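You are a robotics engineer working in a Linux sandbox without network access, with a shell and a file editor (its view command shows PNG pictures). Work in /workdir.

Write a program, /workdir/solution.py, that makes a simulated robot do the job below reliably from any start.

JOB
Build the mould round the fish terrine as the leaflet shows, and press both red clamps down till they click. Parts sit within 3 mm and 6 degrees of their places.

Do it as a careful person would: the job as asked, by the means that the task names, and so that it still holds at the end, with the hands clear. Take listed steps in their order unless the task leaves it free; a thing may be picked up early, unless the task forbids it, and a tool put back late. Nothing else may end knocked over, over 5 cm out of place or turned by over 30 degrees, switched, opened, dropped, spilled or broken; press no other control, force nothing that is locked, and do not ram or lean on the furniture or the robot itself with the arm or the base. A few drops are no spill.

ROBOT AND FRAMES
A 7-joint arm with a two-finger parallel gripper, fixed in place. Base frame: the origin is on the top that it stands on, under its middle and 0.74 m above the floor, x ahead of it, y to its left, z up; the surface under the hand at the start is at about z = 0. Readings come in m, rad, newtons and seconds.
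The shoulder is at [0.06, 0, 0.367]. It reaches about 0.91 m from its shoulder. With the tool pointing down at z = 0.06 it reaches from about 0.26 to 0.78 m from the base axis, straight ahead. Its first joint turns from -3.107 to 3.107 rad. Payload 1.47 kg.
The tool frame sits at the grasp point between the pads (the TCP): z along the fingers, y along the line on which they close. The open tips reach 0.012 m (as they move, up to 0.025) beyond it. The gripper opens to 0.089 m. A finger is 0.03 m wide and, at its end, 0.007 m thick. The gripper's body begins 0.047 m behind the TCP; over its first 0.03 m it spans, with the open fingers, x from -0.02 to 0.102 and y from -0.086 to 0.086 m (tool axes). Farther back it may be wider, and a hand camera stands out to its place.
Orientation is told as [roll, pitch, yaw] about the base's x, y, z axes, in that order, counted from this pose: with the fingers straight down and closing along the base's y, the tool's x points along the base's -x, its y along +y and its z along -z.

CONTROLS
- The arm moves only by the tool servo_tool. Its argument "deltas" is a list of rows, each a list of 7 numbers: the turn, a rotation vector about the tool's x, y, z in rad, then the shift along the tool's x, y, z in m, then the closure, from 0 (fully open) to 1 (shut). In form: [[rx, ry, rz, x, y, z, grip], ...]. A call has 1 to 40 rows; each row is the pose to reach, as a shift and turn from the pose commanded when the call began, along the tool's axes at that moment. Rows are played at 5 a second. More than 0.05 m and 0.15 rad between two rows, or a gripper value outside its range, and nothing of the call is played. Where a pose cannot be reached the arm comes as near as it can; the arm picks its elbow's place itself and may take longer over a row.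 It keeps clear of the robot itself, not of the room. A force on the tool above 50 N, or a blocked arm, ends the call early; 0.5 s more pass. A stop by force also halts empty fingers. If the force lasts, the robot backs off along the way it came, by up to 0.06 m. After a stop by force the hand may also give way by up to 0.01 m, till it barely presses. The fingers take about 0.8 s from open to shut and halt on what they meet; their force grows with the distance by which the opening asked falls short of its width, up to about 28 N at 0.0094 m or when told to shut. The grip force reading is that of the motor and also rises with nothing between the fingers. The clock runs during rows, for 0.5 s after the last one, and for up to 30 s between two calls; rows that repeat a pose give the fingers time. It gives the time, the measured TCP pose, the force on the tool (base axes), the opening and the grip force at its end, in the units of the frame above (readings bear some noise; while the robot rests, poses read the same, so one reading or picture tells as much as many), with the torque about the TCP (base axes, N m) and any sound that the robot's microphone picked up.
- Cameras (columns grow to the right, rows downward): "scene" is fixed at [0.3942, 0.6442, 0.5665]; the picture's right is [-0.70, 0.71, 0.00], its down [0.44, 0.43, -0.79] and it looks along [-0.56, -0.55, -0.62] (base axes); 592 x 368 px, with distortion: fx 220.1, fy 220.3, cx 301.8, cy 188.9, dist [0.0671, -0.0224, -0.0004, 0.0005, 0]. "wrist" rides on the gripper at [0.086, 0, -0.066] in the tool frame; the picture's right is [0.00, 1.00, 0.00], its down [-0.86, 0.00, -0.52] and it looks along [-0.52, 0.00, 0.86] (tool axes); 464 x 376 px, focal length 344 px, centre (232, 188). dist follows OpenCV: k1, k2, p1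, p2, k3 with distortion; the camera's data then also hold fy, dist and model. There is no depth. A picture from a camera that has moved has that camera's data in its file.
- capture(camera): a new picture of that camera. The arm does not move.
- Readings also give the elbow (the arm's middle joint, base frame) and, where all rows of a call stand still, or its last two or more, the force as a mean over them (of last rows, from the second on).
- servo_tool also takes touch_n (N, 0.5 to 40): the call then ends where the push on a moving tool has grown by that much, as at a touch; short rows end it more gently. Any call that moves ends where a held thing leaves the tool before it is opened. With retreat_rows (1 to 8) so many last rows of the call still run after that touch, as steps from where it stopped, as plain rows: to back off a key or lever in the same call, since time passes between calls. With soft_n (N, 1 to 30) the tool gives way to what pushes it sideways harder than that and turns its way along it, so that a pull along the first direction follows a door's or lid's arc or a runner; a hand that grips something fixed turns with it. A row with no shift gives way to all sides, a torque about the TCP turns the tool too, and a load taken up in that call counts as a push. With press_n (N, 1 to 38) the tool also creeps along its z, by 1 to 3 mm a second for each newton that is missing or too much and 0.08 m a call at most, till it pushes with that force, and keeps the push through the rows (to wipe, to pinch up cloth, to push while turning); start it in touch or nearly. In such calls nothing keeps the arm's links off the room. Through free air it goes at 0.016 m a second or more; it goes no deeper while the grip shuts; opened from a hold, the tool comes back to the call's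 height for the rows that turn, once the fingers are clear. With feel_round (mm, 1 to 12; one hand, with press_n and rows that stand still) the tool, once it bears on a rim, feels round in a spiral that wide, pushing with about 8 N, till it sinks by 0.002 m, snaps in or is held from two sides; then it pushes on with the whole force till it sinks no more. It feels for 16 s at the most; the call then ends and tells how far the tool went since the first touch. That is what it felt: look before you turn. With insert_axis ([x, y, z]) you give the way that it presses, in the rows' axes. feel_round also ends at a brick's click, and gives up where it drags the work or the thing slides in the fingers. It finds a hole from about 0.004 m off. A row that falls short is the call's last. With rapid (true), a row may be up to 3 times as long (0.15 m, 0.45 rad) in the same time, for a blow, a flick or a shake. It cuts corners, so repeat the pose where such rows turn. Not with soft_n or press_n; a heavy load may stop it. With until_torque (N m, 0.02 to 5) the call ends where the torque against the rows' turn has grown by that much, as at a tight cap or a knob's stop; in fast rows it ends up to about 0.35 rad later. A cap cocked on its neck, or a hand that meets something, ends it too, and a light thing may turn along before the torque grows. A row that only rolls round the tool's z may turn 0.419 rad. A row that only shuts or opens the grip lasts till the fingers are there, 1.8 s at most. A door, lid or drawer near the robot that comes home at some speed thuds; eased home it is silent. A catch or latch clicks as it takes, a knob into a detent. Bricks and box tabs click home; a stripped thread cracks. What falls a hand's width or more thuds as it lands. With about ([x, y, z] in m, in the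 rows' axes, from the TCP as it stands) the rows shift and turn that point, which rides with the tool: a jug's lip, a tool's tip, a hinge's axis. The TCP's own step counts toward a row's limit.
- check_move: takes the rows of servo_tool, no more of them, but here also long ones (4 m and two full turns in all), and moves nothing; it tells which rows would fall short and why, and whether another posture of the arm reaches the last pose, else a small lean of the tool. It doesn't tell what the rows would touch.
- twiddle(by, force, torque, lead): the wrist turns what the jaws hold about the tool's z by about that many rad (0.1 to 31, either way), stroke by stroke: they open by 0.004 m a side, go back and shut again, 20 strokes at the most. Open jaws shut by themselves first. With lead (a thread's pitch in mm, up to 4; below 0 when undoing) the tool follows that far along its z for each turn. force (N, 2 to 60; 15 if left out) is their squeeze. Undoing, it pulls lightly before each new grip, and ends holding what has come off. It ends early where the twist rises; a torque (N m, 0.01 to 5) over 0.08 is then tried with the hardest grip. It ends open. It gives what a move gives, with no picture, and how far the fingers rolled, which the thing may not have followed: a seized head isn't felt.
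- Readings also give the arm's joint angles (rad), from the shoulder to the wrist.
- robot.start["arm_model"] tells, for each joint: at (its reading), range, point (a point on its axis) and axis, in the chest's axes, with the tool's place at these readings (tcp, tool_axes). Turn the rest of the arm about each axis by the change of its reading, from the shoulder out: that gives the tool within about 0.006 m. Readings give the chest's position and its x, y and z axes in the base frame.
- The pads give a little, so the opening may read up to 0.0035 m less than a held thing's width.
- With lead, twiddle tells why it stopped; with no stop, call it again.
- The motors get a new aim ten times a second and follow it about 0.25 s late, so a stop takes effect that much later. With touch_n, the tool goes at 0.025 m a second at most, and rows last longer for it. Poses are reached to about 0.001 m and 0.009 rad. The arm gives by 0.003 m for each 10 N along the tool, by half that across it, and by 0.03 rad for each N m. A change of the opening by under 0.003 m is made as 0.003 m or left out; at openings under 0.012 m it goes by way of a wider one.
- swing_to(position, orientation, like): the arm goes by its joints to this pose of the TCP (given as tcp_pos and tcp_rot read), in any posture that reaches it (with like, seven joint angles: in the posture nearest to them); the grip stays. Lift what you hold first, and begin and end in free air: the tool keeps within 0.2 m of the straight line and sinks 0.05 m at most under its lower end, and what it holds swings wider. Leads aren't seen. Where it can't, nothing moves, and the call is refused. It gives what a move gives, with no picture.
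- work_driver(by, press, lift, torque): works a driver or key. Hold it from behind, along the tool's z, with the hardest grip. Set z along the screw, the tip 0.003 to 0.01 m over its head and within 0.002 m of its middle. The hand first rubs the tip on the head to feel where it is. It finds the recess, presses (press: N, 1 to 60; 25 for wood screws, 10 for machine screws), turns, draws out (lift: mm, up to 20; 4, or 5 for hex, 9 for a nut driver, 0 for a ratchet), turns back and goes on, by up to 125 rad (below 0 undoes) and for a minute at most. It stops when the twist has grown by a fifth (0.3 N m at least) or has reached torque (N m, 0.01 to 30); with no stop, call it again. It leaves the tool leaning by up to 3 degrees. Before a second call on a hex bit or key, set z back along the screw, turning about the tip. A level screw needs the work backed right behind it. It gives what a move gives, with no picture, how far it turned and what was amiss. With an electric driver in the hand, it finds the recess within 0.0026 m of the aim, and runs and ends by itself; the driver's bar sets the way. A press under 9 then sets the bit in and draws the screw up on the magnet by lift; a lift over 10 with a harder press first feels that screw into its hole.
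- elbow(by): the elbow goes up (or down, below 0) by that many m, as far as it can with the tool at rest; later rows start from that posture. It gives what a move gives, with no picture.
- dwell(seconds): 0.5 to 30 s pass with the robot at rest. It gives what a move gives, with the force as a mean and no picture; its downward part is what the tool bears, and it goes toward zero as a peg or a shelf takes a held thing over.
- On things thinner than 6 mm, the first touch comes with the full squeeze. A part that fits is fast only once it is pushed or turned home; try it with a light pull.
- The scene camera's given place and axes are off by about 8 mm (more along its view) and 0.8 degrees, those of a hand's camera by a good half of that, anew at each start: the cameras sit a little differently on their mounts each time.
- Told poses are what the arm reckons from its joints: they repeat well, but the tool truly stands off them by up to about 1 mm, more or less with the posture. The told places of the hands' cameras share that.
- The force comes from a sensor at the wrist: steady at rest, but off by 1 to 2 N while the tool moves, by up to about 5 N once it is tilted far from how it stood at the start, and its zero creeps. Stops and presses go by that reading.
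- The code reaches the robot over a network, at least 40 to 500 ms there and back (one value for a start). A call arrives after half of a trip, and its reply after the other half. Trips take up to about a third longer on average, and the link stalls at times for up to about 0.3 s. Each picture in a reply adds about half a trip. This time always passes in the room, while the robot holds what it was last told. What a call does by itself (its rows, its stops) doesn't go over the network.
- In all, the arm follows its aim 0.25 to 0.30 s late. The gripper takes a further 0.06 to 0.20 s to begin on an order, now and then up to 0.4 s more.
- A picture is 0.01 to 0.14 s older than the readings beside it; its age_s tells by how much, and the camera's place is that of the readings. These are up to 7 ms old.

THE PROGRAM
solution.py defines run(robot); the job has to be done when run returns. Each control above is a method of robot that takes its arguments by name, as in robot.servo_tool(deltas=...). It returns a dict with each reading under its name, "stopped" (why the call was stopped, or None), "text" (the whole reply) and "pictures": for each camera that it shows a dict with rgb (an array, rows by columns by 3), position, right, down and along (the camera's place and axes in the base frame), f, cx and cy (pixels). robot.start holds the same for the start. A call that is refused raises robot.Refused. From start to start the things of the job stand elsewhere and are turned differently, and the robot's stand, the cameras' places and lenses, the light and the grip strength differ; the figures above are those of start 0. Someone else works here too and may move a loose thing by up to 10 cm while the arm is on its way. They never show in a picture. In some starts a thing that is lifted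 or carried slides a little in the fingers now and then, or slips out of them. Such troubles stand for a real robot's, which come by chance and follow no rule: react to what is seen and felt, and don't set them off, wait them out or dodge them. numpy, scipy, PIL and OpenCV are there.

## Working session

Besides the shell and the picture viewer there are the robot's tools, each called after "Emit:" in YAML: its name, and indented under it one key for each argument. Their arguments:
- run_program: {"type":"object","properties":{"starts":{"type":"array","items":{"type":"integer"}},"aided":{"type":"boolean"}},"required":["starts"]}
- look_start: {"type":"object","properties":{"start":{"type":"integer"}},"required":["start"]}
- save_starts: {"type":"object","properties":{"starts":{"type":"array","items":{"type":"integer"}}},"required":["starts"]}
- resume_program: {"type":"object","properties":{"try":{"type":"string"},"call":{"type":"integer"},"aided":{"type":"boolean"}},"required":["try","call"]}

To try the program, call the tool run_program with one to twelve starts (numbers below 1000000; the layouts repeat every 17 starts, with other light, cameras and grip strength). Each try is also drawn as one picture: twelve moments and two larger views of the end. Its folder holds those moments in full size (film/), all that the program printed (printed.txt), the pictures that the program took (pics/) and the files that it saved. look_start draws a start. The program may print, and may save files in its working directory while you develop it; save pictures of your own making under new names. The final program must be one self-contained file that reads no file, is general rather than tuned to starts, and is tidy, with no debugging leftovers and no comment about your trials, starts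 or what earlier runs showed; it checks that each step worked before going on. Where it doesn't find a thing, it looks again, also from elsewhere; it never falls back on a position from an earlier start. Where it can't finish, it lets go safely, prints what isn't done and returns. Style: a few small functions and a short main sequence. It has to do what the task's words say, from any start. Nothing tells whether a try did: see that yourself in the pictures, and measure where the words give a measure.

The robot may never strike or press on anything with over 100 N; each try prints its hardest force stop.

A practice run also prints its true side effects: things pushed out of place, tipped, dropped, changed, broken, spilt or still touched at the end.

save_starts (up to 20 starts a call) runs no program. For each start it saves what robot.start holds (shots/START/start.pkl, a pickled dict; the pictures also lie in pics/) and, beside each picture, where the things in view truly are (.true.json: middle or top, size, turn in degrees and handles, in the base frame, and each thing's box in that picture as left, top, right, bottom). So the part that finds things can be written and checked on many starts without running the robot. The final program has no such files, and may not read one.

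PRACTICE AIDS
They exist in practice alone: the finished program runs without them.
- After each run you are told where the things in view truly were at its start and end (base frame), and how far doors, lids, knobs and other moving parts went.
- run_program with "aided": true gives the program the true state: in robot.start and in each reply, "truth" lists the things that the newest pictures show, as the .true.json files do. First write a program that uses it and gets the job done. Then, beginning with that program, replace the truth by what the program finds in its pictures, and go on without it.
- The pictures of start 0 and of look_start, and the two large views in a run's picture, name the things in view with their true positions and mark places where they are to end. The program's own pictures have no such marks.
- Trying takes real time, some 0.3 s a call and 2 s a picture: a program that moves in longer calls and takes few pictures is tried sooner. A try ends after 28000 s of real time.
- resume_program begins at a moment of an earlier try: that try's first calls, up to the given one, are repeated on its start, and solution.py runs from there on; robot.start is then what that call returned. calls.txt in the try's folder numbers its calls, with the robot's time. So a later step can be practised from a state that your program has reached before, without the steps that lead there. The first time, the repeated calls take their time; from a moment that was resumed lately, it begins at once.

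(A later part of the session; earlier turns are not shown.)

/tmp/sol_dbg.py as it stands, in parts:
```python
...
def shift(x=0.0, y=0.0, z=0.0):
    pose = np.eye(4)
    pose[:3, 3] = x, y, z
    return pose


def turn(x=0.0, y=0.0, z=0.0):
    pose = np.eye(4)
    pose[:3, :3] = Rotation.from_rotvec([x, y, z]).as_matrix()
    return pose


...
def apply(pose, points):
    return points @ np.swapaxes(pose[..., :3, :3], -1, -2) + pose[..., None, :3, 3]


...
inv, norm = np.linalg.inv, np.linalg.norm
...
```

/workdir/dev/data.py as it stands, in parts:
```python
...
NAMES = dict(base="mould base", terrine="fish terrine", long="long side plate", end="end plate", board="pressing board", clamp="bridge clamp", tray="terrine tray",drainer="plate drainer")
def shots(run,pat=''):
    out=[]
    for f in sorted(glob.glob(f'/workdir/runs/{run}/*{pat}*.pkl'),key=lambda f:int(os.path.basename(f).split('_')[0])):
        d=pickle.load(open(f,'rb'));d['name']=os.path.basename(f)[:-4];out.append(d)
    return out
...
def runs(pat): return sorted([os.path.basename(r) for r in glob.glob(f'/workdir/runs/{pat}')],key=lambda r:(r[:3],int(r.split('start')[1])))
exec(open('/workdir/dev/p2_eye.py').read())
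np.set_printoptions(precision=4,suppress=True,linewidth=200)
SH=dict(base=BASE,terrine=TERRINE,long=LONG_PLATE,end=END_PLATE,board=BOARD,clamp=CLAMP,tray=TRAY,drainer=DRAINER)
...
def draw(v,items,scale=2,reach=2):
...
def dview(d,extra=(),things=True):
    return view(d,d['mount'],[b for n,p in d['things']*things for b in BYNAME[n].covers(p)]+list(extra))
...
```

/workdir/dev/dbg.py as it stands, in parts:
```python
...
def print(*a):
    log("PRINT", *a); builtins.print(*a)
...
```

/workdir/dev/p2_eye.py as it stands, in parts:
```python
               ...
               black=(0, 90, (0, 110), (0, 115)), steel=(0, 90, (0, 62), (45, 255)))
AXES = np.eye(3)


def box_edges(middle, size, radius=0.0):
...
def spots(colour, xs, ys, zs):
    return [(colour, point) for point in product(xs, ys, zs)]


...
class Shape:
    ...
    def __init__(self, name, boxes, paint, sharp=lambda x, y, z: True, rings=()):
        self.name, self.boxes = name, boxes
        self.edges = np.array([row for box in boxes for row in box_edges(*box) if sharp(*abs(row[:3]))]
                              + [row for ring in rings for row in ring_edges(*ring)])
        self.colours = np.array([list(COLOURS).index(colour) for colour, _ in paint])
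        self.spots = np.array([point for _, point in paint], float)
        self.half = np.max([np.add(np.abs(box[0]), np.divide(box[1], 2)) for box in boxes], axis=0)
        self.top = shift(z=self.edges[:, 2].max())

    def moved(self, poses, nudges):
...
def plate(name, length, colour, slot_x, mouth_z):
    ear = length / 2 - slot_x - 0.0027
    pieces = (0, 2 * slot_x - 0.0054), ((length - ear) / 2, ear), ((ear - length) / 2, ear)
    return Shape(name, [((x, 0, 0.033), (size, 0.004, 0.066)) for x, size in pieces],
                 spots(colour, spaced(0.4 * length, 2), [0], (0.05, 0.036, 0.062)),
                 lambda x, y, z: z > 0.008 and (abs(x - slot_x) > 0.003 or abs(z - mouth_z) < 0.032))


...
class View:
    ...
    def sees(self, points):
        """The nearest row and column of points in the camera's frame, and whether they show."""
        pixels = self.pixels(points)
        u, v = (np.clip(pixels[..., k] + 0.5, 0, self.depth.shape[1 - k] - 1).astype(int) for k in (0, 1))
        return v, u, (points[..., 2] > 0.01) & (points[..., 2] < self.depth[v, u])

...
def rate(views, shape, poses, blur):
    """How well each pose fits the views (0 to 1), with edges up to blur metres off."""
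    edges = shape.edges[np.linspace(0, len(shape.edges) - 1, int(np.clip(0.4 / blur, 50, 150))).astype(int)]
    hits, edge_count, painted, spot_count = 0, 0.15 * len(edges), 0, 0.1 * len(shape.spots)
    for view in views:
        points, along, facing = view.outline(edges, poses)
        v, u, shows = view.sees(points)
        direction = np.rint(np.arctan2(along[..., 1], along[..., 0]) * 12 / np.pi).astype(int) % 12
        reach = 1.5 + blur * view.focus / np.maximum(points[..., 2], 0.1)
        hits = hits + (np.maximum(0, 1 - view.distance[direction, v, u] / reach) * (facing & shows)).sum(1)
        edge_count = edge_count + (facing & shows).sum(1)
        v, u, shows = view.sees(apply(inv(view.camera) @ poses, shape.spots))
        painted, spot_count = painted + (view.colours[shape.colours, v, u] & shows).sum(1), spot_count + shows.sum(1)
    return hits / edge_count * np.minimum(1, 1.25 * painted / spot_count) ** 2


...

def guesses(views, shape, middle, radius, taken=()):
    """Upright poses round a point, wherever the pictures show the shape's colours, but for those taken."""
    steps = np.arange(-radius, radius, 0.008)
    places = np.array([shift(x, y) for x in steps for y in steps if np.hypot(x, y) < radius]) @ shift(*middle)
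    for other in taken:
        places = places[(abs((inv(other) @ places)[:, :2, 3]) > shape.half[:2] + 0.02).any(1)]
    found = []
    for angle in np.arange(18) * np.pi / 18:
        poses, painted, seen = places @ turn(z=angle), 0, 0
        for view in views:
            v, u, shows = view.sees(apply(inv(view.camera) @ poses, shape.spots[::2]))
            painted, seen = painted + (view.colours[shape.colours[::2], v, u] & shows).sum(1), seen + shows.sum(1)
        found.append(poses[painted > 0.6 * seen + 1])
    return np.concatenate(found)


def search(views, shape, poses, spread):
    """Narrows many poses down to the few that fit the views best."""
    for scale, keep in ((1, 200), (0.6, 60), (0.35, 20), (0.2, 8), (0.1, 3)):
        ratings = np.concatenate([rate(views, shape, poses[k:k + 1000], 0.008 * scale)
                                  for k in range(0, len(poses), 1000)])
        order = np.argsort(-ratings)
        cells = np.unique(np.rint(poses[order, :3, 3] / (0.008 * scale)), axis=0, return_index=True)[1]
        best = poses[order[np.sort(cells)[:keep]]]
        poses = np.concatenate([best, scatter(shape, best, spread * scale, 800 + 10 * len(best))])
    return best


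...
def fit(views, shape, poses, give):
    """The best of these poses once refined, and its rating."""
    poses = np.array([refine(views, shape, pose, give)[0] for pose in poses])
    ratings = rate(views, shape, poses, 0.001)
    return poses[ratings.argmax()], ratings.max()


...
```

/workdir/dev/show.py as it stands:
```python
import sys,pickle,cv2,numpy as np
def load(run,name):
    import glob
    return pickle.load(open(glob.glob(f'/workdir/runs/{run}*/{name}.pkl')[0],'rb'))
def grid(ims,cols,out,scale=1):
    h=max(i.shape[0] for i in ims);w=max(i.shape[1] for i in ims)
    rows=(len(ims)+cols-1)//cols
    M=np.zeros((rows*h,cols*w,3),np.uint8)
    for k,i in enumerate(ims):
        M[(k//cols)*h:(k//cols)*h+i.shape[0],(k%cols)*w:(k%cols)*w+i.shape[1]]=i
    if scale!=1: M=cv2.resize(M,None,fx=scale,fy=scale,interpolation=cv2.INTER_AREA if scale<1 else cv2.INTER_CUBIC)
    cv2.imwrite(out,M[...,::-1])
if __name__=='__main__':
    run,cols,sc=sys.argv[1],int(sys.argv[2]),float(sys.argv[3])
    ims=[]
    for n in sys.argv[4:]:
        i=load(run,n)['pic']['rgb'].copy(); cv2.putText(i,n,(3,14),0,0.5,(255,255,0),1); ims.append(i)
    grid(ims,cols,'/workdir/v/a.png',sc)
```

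View /workdir/v/a.png

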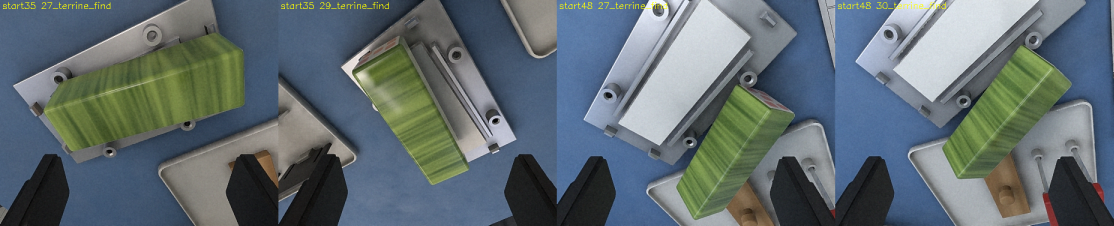

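```bash
cd /workdir; cp dev/p2_eye.py dev/p2_old.py; cp dev/p3_job.py dev/p3_old.py; python - <<'E'
p='dev/p2_eye.py'; s=open(p).read()
old=s[s.index("def guesses("):s.index("def search(")]
new='''def guesses(views, shape, near, radius, attitudes):
    """Poses in these attitudes round a place, wherever the pictures show the shape's colours."""
    steps = np.arange(-radius, radius, 0.008)
    places = np.array([shift(*near[:2, 3] + (x, y)) for x in steps for y in steps if np.hypot(x, y) < radius])
    found = []
    for angle, attitude in product(np.arange(18) * np.pi / 18, attitudes):
        poses, painted, seen = places @ turn(z=angle) @ attitude, 0, 0
        for view in views:
            v, u, shows = view.sees(apply(inv(view.camera) @ poses, shape.spots[::2]))
            painted, seen = painted + (view.colours[shape.colours[::2], v, u] & shows).sum(1), seen + shows.sum(1)
        found.append(poses[painted > 0.6 * seen + 1])
    return np.concatenate(found)


'''
s=s.replace(old,new)
s=s.replace("        self.top = shift(z=self.edges[:, 2].max())\n","        self.top, self.middle = shift(z=self.edges[:, 2].max()), shift(z=self.half[2] / 2)\n")
s=s.replace("lambda x, y, z: z > 0.008 and (abs(x - slot_x) > 0.003 or abs(z - mouth_z) < 0.032))","lambda x, y, z: z > LOW and (abs(x - slot_x) > 0.003 or abs(z - mouth_z) < 0.032))")
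s=s.replace("AXES = np.eye(3)\n","AXES = np.eye(3)\nimport os; LOW = float(os.environ.get('LOW', -1))\n")
open(p,'w').write(s)
E
cat > dev/t14.py <<'E'
import sys; sys.path.insert(0,'/workdir/dev')
from data import *
import time
TUMBLED=np.array([0.008,0.012,0.008,0.3,0.12,0.15])
def attitudes(sh):
    h=sh.half[2]/2
    rs=[(r*s,z) for s in (1,-1) for r,z in ((1.57,0.008),(1.57,0.022),(1.57,0.088),(1.15,0.025),(1.15,0.04),(0.6,h+0.005))]+[(0,h+0.005),(0,h+0.022)]
    return [shift(z=z)@turn(x=r)@inv(sh.middle) for r,z in rs]
kind=sys.argv[1]; sh=SH[kind]; ims=[]
for run in runs('024*'):
    ds=shots(run,kind+'_fallen')
    for k in range(0,len(ds),8):
        vs=[dview(d) for d in ds[k:k+2]]; t=time.time()
        near=shift(*(ds[k]['tool'][:3,3]+ds[k+1]['tool'][:3,3])/2-0.03*(ds[k]['tool'][:3,0]+ds[k+1]['tool'][:3,0])/2)
        ps=guesses(vs,sh,near,0.12,attitudes(sh))
        if not len(ps): print(run,ds[k]['name'],'none'); continue
        best=search(vs,sh,ps,TUMBLED)
        best=np.concatenate([best,best@sh.middle@turn(y=np.pi)@inv(sh.middle)])
        fits=[fit(vs,sh,[b],TUMBLED) for b in best]; p,q=max(fits,key=lambda f:f[1])
        c=(p@sh.middle)[:3,3]; ts=[t for d in ds[k:k+8] for t in d['truth'] if t['name']==NAMES[kind] and 'size' in t]
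        T=min(ts,key=lambda t:norm(c-t['centre']))
        print(run[4:],ds[k]['name'][:3],len(ps),f"{time.time()-t:.0f}s",[round(float(f[1]),2) for f in fits],(1e3*(c-T['centre'])).round(0),round(np.degrees(np.arccos(p[2,2]))),T['tilt'],flush=True)
        ims.append(draw(vs[0],[(sh,p)],1))
grid(ims,4,f'/workdir/v/{kind}.png',0.62)
E
(OMP_NUM_THREADS=1 python dev/t14.py long > /tmp/a.txt &  (OMP_NUM_THREADS=1 python dev/t14.py end; OMP_NUM_THREADS=1 python dev/t14.py clamp) > /tmp/b.txt; wait); cat /tmp/a.txt /tmp/b.txt
```

```text
start35 47_ 20712 2s [0.73, 0.73, 0.73, 0.59, 0.59, 0.59] [ 0. -0. -1.] 101 101
start35 58_ 74176 3s [0.69, 0.7, 0.7, 0.56, 0.56, 0.56] [ 0. -0. -1.] 100 101
start43 37_ 53662 3s [0.68, 0.68, 0.68, 0.53, 0.53, 0.53] [-1. -0. -0.] 72 72
start43 48_ 92347 4s [0.7, 0.7, 0.7, 0.55, 0.55, 0.55] [ 0. -0. -1.] 86 86
start44 39_ 58385 3s [0.67, 0.67, 0.67, 0.52, 0.52, 0.52] [ 0.  1. -1.] 55 54
start44 50_ 104385 4s [0.67, 0.68, 0.67, 0.54, 0.54, 0.54] [0. 0. 0.] 48 48
start45 39_ 28866 2s [0.41, 0.46, 0.4, 0.42, 0.43, 0.39] [  1. -11. -85.] 100 0
start45 50_ 108158 4s [0.7, 0.7, 0.7, 0.52, 0.52, 0.53] [2. 1. 0.] 59 59
start48 49_ 50688 2s [0.47, 0.47, 0.46, 0.46, 0.44, 0.43] [  8.  55. -27.] 102 4
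start48 60_ 91883 4s [0.72, 0.72, 0.72, 0.6, 0.6, 0.6] [-1. -0. -1.] 90 90
start50 42_ 70371 3s [0.75, 0.76, 0.76, 0.56, 0.56, 0.56] [ 1.  0. -1.] 89 90
start50 53_ 69286 3s [0.73, 0.73, 0.73, 0.53, 0.53, 0.53] [ 1.  0. -1.] 89 88
start35 69_ 34027 2s [0.59, 0.59, 0.59, 0.56, 0.5, 0.56] [-147.    4.   -9.] 42 10
start35 80_ 44675 2s [0.53, 0.52, 0.57, 0.38, 0.53, 0.54] [-132.   25.   -5.] 41 11
start43 59_ 16232 1s [0.65, 0.6, 0.57, 0.64, 0.55, 0.55] [   8. -105.    7.] 38 97
start43 70_ 33502 2s [0.54, 0.6, 0.61, 0.0, 0.0, 0.0] [ 96. -85.  -5.] 106 99
start44 79_ 26971 2s [0.66, 0.64, 0.64, 0.62, 0.59, 0.59] [-100.  -82.    2.] 36 0
start45 61_ 6076 1s [0.59, 0.59, 0.59, 0.56, 0.56, 0.56] [-112.  -88.   18.] 28 105
start45 72_ 1131 1s [0.15, 0.17, 0.04, 0.0, 0.0, 0.0] [-87. -13. -34.] 6 18
start48 92_ 21295 1s [0.61, 0.61, 0.62, 0.61, 0.6, 0.58] [ -50. -117.   21.] 36 89
start50 64_ 18447 1s [0.5, 0.55, 0.59, 0.55, 0.57, 0.59] [ 42. -88.  -4.] 34 17
start50 75_ 19963 1s [0.68, 0.62, 0.7, 0.0, 0.0, 0.0] [  12. -115.   18.] 109 91
start35 146 8 1s [0.17, 0.16, 0.19, 0.0, 0.0, 0.0] [ 44. -22.  36.] 109 90
start35 157 10 1s [0.1, 0.11, 0.12, 0.0, 0.0, 0.0] [142.   3.  22.] 50 180
start43 101 41 1s [0.07, 0.31, 0.32, 0.0, 0.0, 0.0] [-45. -12. -65.] 81 174
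start43 112 189 1s [0.38, 0.36, 0.36, 0.0, 0.0, 0.0] [ 73.  27. -14.] 79 95
024_start44 121_clamp_fallen none
024_start44 132_clamp_fallen none
start45 99_ 121 1s [0.39, 0.43, 0.4, 0.0, 0.0, 0.0] [ 13. -77. -13.] 79 98
start45 110 305 1s [0.69, 0.69, 0.69, 0.0, 0.0, 0.0] [ 1. -0.  0.] 89 90
024_start48 131_clamp_fallen none
start48 142 164 1s [0.59, 0.59, 0.59, 0.0, 0.0, 0.0] [ 0. -0.  1.] 76 76
024_start50 110_clamp_fallen none
start50 121 243 1s [0.65, 0.65, 0.65, 0.0, 0.0, 0.0] [ 1. -0.  1.] 93 90
```

View /workdir/v/end.png

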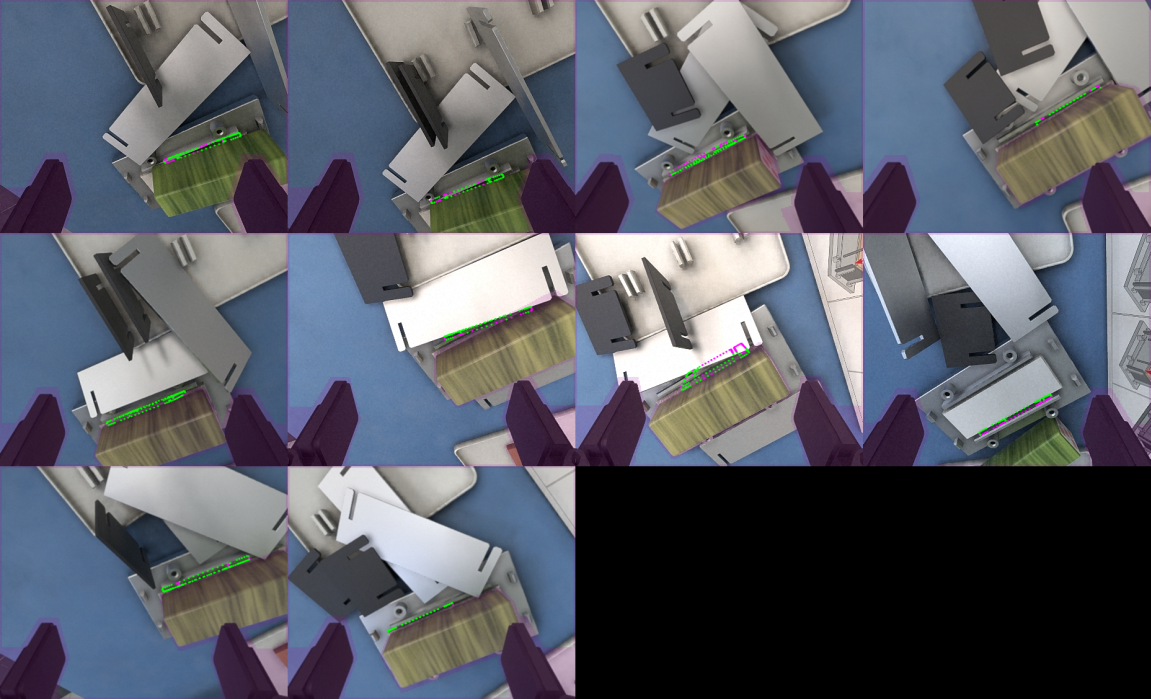

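```bash
cd /workdir; sed -i 's/vs=\[dview(d) for d in ds\[k:k+2\]\]/vs=[dview(d) for d in ds[k+2:k+8]]/; s/guesses(vs,sh,near,0.12,/guesses(vs,sh,near,0.18,/; s/ims.append(draw(vs\[0\]/ims.append(draw(vs[2]/' dev/t14.py; (OMP_NUM_THREADS=1 python dev/t14.py long > /tmp/a.txt &  (OMP_NUM_THREADS=1 python dev/t14.py end; OMP_NUM_THREADS=1 python dev/t14.py clamp) > /tmp/b.txt; wait); cat /tmp/a.txt /tmp/b.txt | sed -E 's/\[([0-9.]+), [0-9.]+, [0-9.]+, ([0-9.]+), [0-9.]+, [0-9.]+\]/\1 \2/'
```

```text
start35 47_ 81596 9s 0.76 0.56 [ 0. -0. -1.] 101 101
start35 58_ 154479 15s 0.75 0.57 [ 0. -0. -0.] 101 101
start43 37_ 126483 13s 0.72 0.56 [-1.  0. -0.] 72 72
start43 48_ 199539 18s 0.73 0.57 [ 0.  0. -0.] 85 86
start44 39_ 112046 11s 0.61 0.48 [ 1.  2. -0.] 54 54
start44 50_ 198817 18s 0.65 0.48 [0. 0. 1.] 48 48
start45 39_ 90980 10s 0.45 0.47 [ -11.   13. -115.] 91 0
start45 50_ 244558 21s 0.73 0.51 [ 1. -0.  1.] 105 105
start48 49_ 151499 13s 0.66 0.59 [-0. -1. -1.] 4 4
start48 60_ 206628 15s 0.77 0.58 [-1. -0. -0.] 90 90
start50 42_ 148315 11s 0.78 0.58 [ 1.  1. -0.] 89 90
start50 53_ 166395 12s 0.75 0.54 [ 1.  1. -0.] 89 88
start35 69_ 60087 8s 0.43 0.09 [-161.  -38.  -30.] 91 10
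start35 80_ 72053 9s 0.45 0.09 [-152.  -30.  -26.] 103 11
start43 59_ 14990 5s 0.68 0.53 [ 0. -0. -2.] 96 97
start43 70_ 37518 6s 0.6 0.0 [ 48. -85.  12.] 99 99
start44 79_ 54334 7s 0.64 0.0 [-105. -119.    4.] 112 0
start45 61_ 9586 4s 0.54 0.0 [1. 0. 1.] 105 105
start45 72_ 7103 4s 0.6 0.5 [ 1.  1. -0.] 105 105
start48 92_ 22438 5s 0.6 0.45 [ 0. -0. -0.] 90 89
start50 64_ 26450 5s 0.72 0.0 [  23. -124.   -6.] 105 17
start50 75_ 42591 5s 0.15 0.0 [  10. -122.   -7.] 104 91
start35 146 175 3s 0.61 0.0 [-1.  1. -1.] 88 90
start35 157 50 2s 0.14 0.0 [ 15. -84. -11.] 40 90
start43 101 93 3s 0.0 0.0 [-45.  11. -51.] 86 174
start43 112 506 3s 0.71 0.0 [-1. -1. -0.] 95 95
start44 121 32 3s 0.58 0.0 [1. 0. 1.] 102 100
024_start44 132_clamp_fallen none
start45 99_ 516 3s 0.66 0.0 [ 0.  1. -1.] 99 98
start45 110 393 3s 0.69 0.0 [ 1. -1. -2.] 88 90
start48 131 20 2s 0.0 0.0 [  5. -15.   5.] 23 5
start48 142 714 3s 0.69 0.0 [-0. -1. -0.] 76 76
024_start50 110_clamp_fallen none
start50 121 877 2s 0.58 0.0 [ 1. -2. -4.] 87 90
```

```bash
cd /workdir; python - <<'E'
import cv2
a=cv2.imread('v/end.png'); h,w=a.shape[0]//3,a.shape[1]//4
import numpy as np
cv2.imwrite('v/a.png',np.hstack([a[r*h:(r+1)*h,c*w:(c+1)*w] for r,c in ((0,0),(0,3),(1,0),(2,0))]))
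E
```

```text
(no output)
```

View /workdir/v/a.png

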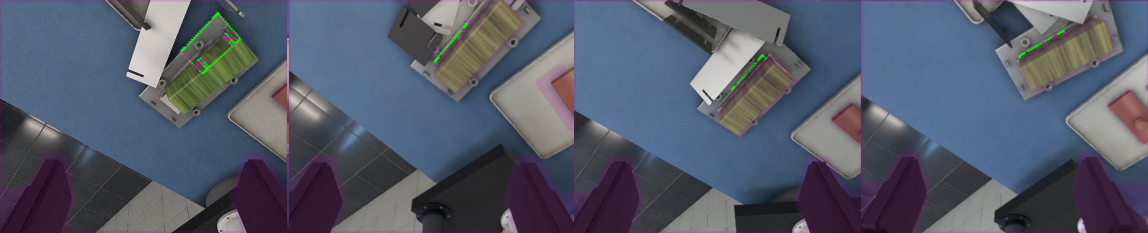

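```bash
cd /workdir; python - <<'E'
p='dev/p2_eye.py'; s=open(p).read()
s=s.replace("hits, edge_count, painted, spot_count = 0, 0.15 * len(edges), 0, 0.1 * len(shape.spots)","hits = edge_count = painted = spot_count = 0")
s=s.replace("edge_count = edge_count + (facing & shows).sum(1)","edge_count = edge_count + (facing * np.where(shows, 1, 0.15)).sum(1)")
s=s.replace("        painted, spot_count = painted + (view.colours[shape.colours, v, u] & shows).sum(1), spot_count + shows.sum(1)\n","        painted = painted + (view.colours[shape.colours, v, u] & shows).sum(1)\n        spot_count = spot_count + np.where(shows, 1, 0.1).sum(1)\n")
s=s.replace("[0], (0.05, 0.036, 0.062))","[0], (0.042, 0.022, 0.06))")
s=s.replace('''with edges up to blur metres off."""''','''with edges up to blur metres off; what is hidden counts a little."""''')
open(p,'w').write(s)
E
(OMP_NUM_THREADS=1 python dev/t14.py long > /tmp/a.txt &  (OMP_NUM_THREADS=1 python dev/t14.py end; OMP_NUM_THREADS=1 python dev/t14.py clamp) > /tmp/b.txt; wait); cat /tmp/a.txt /tmp/b.txt | sed -E 's/\[([0-9.]+), [0-9.]+, [0-9.]+, ([0-9.]+), [0-9.]+, [0-9.]+\]/\1 \2/' | awk '{$3="";$4="";print}' | paste - - | column -t -s$'\t'; cat dev/t3.py | head -30
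```

```text
from data import *
import time
from multiprocessing import Pool
M=pickle.load(open('mounts.pkl','rb'))
FL=np.array((.006,.006,0,0,0,.1))
def one(r):
    m,B=M[r];out=[r]
    ds=shots(r,'scan');vs=[view(d) for d in ds];t=time.time()
    g=guesses(vs,BASE,np.r_[ds[0]['tool'][:2,3],0],0.5)
    P,sc=fit(vs,BASE,search(vs,BASE,g,FL),FL)
    out.append(f'base {len(g)} {sc:.2f} {norm(err(B,P)[:2])*1e3:.1f} {time.time()-t:.0f}s')
    ds=shots(r,'round');vs=[view(d,m) for d in ds]
    for kind in ('terrine','tray','drainer','board','clamp'):
        Ts=[]
        for d in ds+shots(r,'scan'):
            for T in truths(d,kind):
                if all(norm(T[:3,3]-o[:3,3])>.02 for o in Ts):Ts.append(T)
        g=guesses(vs,SH[kind],np.r_[B[:2,3],0.004*(kind not in('tray','drainer'))],0.45);s=kind
        for k in range(3 if len(Ts)>1 else 2):
            if not len(g):break
            P,sc=fit(vs,SH[kind],search(vs,SH[kind],g,FL),FL)
            e=min(norm(err(T,P)[:2]) for T in Ts) if Ts else 9
            s+=f' {sc:.2f}/{e*1e3:.0f}'
            g=g[norm((inv(P)@g)[:,:2,3]/(SH[kind].half[:2]+0.025),np.inf,axis=1)>1]
        out.append(s)
    return ' | '.join(out)+f' {time.time()-t:.0f}s'
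with Pool(2) as p:
    for o in p.imap(one,list(M)):print(o)bash: column: command not found
```

```bash
cd /workdir; cat /tmp/a.txt /tmp/b.txt | sed -E 's/\[([0-9.]+), [0-9.]+, [0-9.]+, ([0-9.]+), [0-9.]+, [0-9.]+\]/\1 \2/' | awk '{$3="";$4="";print}' | tr -s ' ' | paste - - 
```

```text
start35 47_ 0.75 0.56 [ 0. -0. -1.] 101 101	start35 58_ 0.76 0.58 [ 0. -0. -0.] 101 101
start43 37_ 0.73 0.56 [-1. 0. -0.] 72 72	start43 48_ 0.73 0.57 [ 0. 0. -0.] 85 86
start44 39_ 0.67 0.53 [1. 1. 0.] 54 54	start44 50_ 0.65 0.49 [0. 0. 1.] 48 48
start45 39_ 0.43 0.4 [-89. 89. -22.] 83 0	start45 50_ 0.66 0.52 [ 1. -0. 1.] 105 105
start48 49_ 0.66 0.6 [-0. -1. -1.] 4 4	start48 60_ 0.78 0.58 [-1. -0. -0.] 90 90
start50 42_ 0.79 0.59 [ 1. 1. -0.] 89 90	start50 53_ 0.75 0.55 [ 1. 1. -0.] 89 88
start35 69_ 0.59 0.51 [-0. -0. -0.] 9 10	start35 80_ 0.39 0.14 [-152. -30. -27.] 101 11
start43 59_ 0.69 0.54 [ 0. -0. -2.] 96 97	start43 70_ 0.66 0.52 [ 0. -0. -2.] 97 97
start44 79_ 0.61 0.51 [1. 1. 1.] 1 0	start45 61_ 0.6 0.52 [1. 0. 1.] 105 105
start45 72_ 0.58 0.48 [ 1. 1. -0.] 105 105	start48 92_ 0.61 0.46 [ 0. -0. -0.] 90 89
start50 64_ 0.42 0.39 [ 33. -99. -26.] 16 17	start50 75_ 0.56 0.41 [ 1. 0. -2.] 92 91
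start35 146 0.6 0.0 [-1. 0. -1.] 88 90	start35 157 0.11 0.0 [ 17. -90. -10.] 48 90
start43 101 0.27 0.0 [-46. 10. -56.] 88 174	start43 112 0.71 0.0 [-1. -1. -0.] 95 95
start44 121 0.58 0.0 [1. 0. 1.] 102 100	024_start44 132_clamp_fallen 
start45 99_ 0.65 0.0 [ 0. 1. -1.] 99 98	start45 110 0.71 0.0 [ 1. -1. -2.] 88 90
start48 131 0.0 0.0 [0. 4. 0.] 1 5	start48 142 0.72 0.0 [-0. -1. -0.] 76 76
024_start50 110_clamp_fallen 	start50 121 0.65 0.0 [2. 0. 0.] 113 112
```

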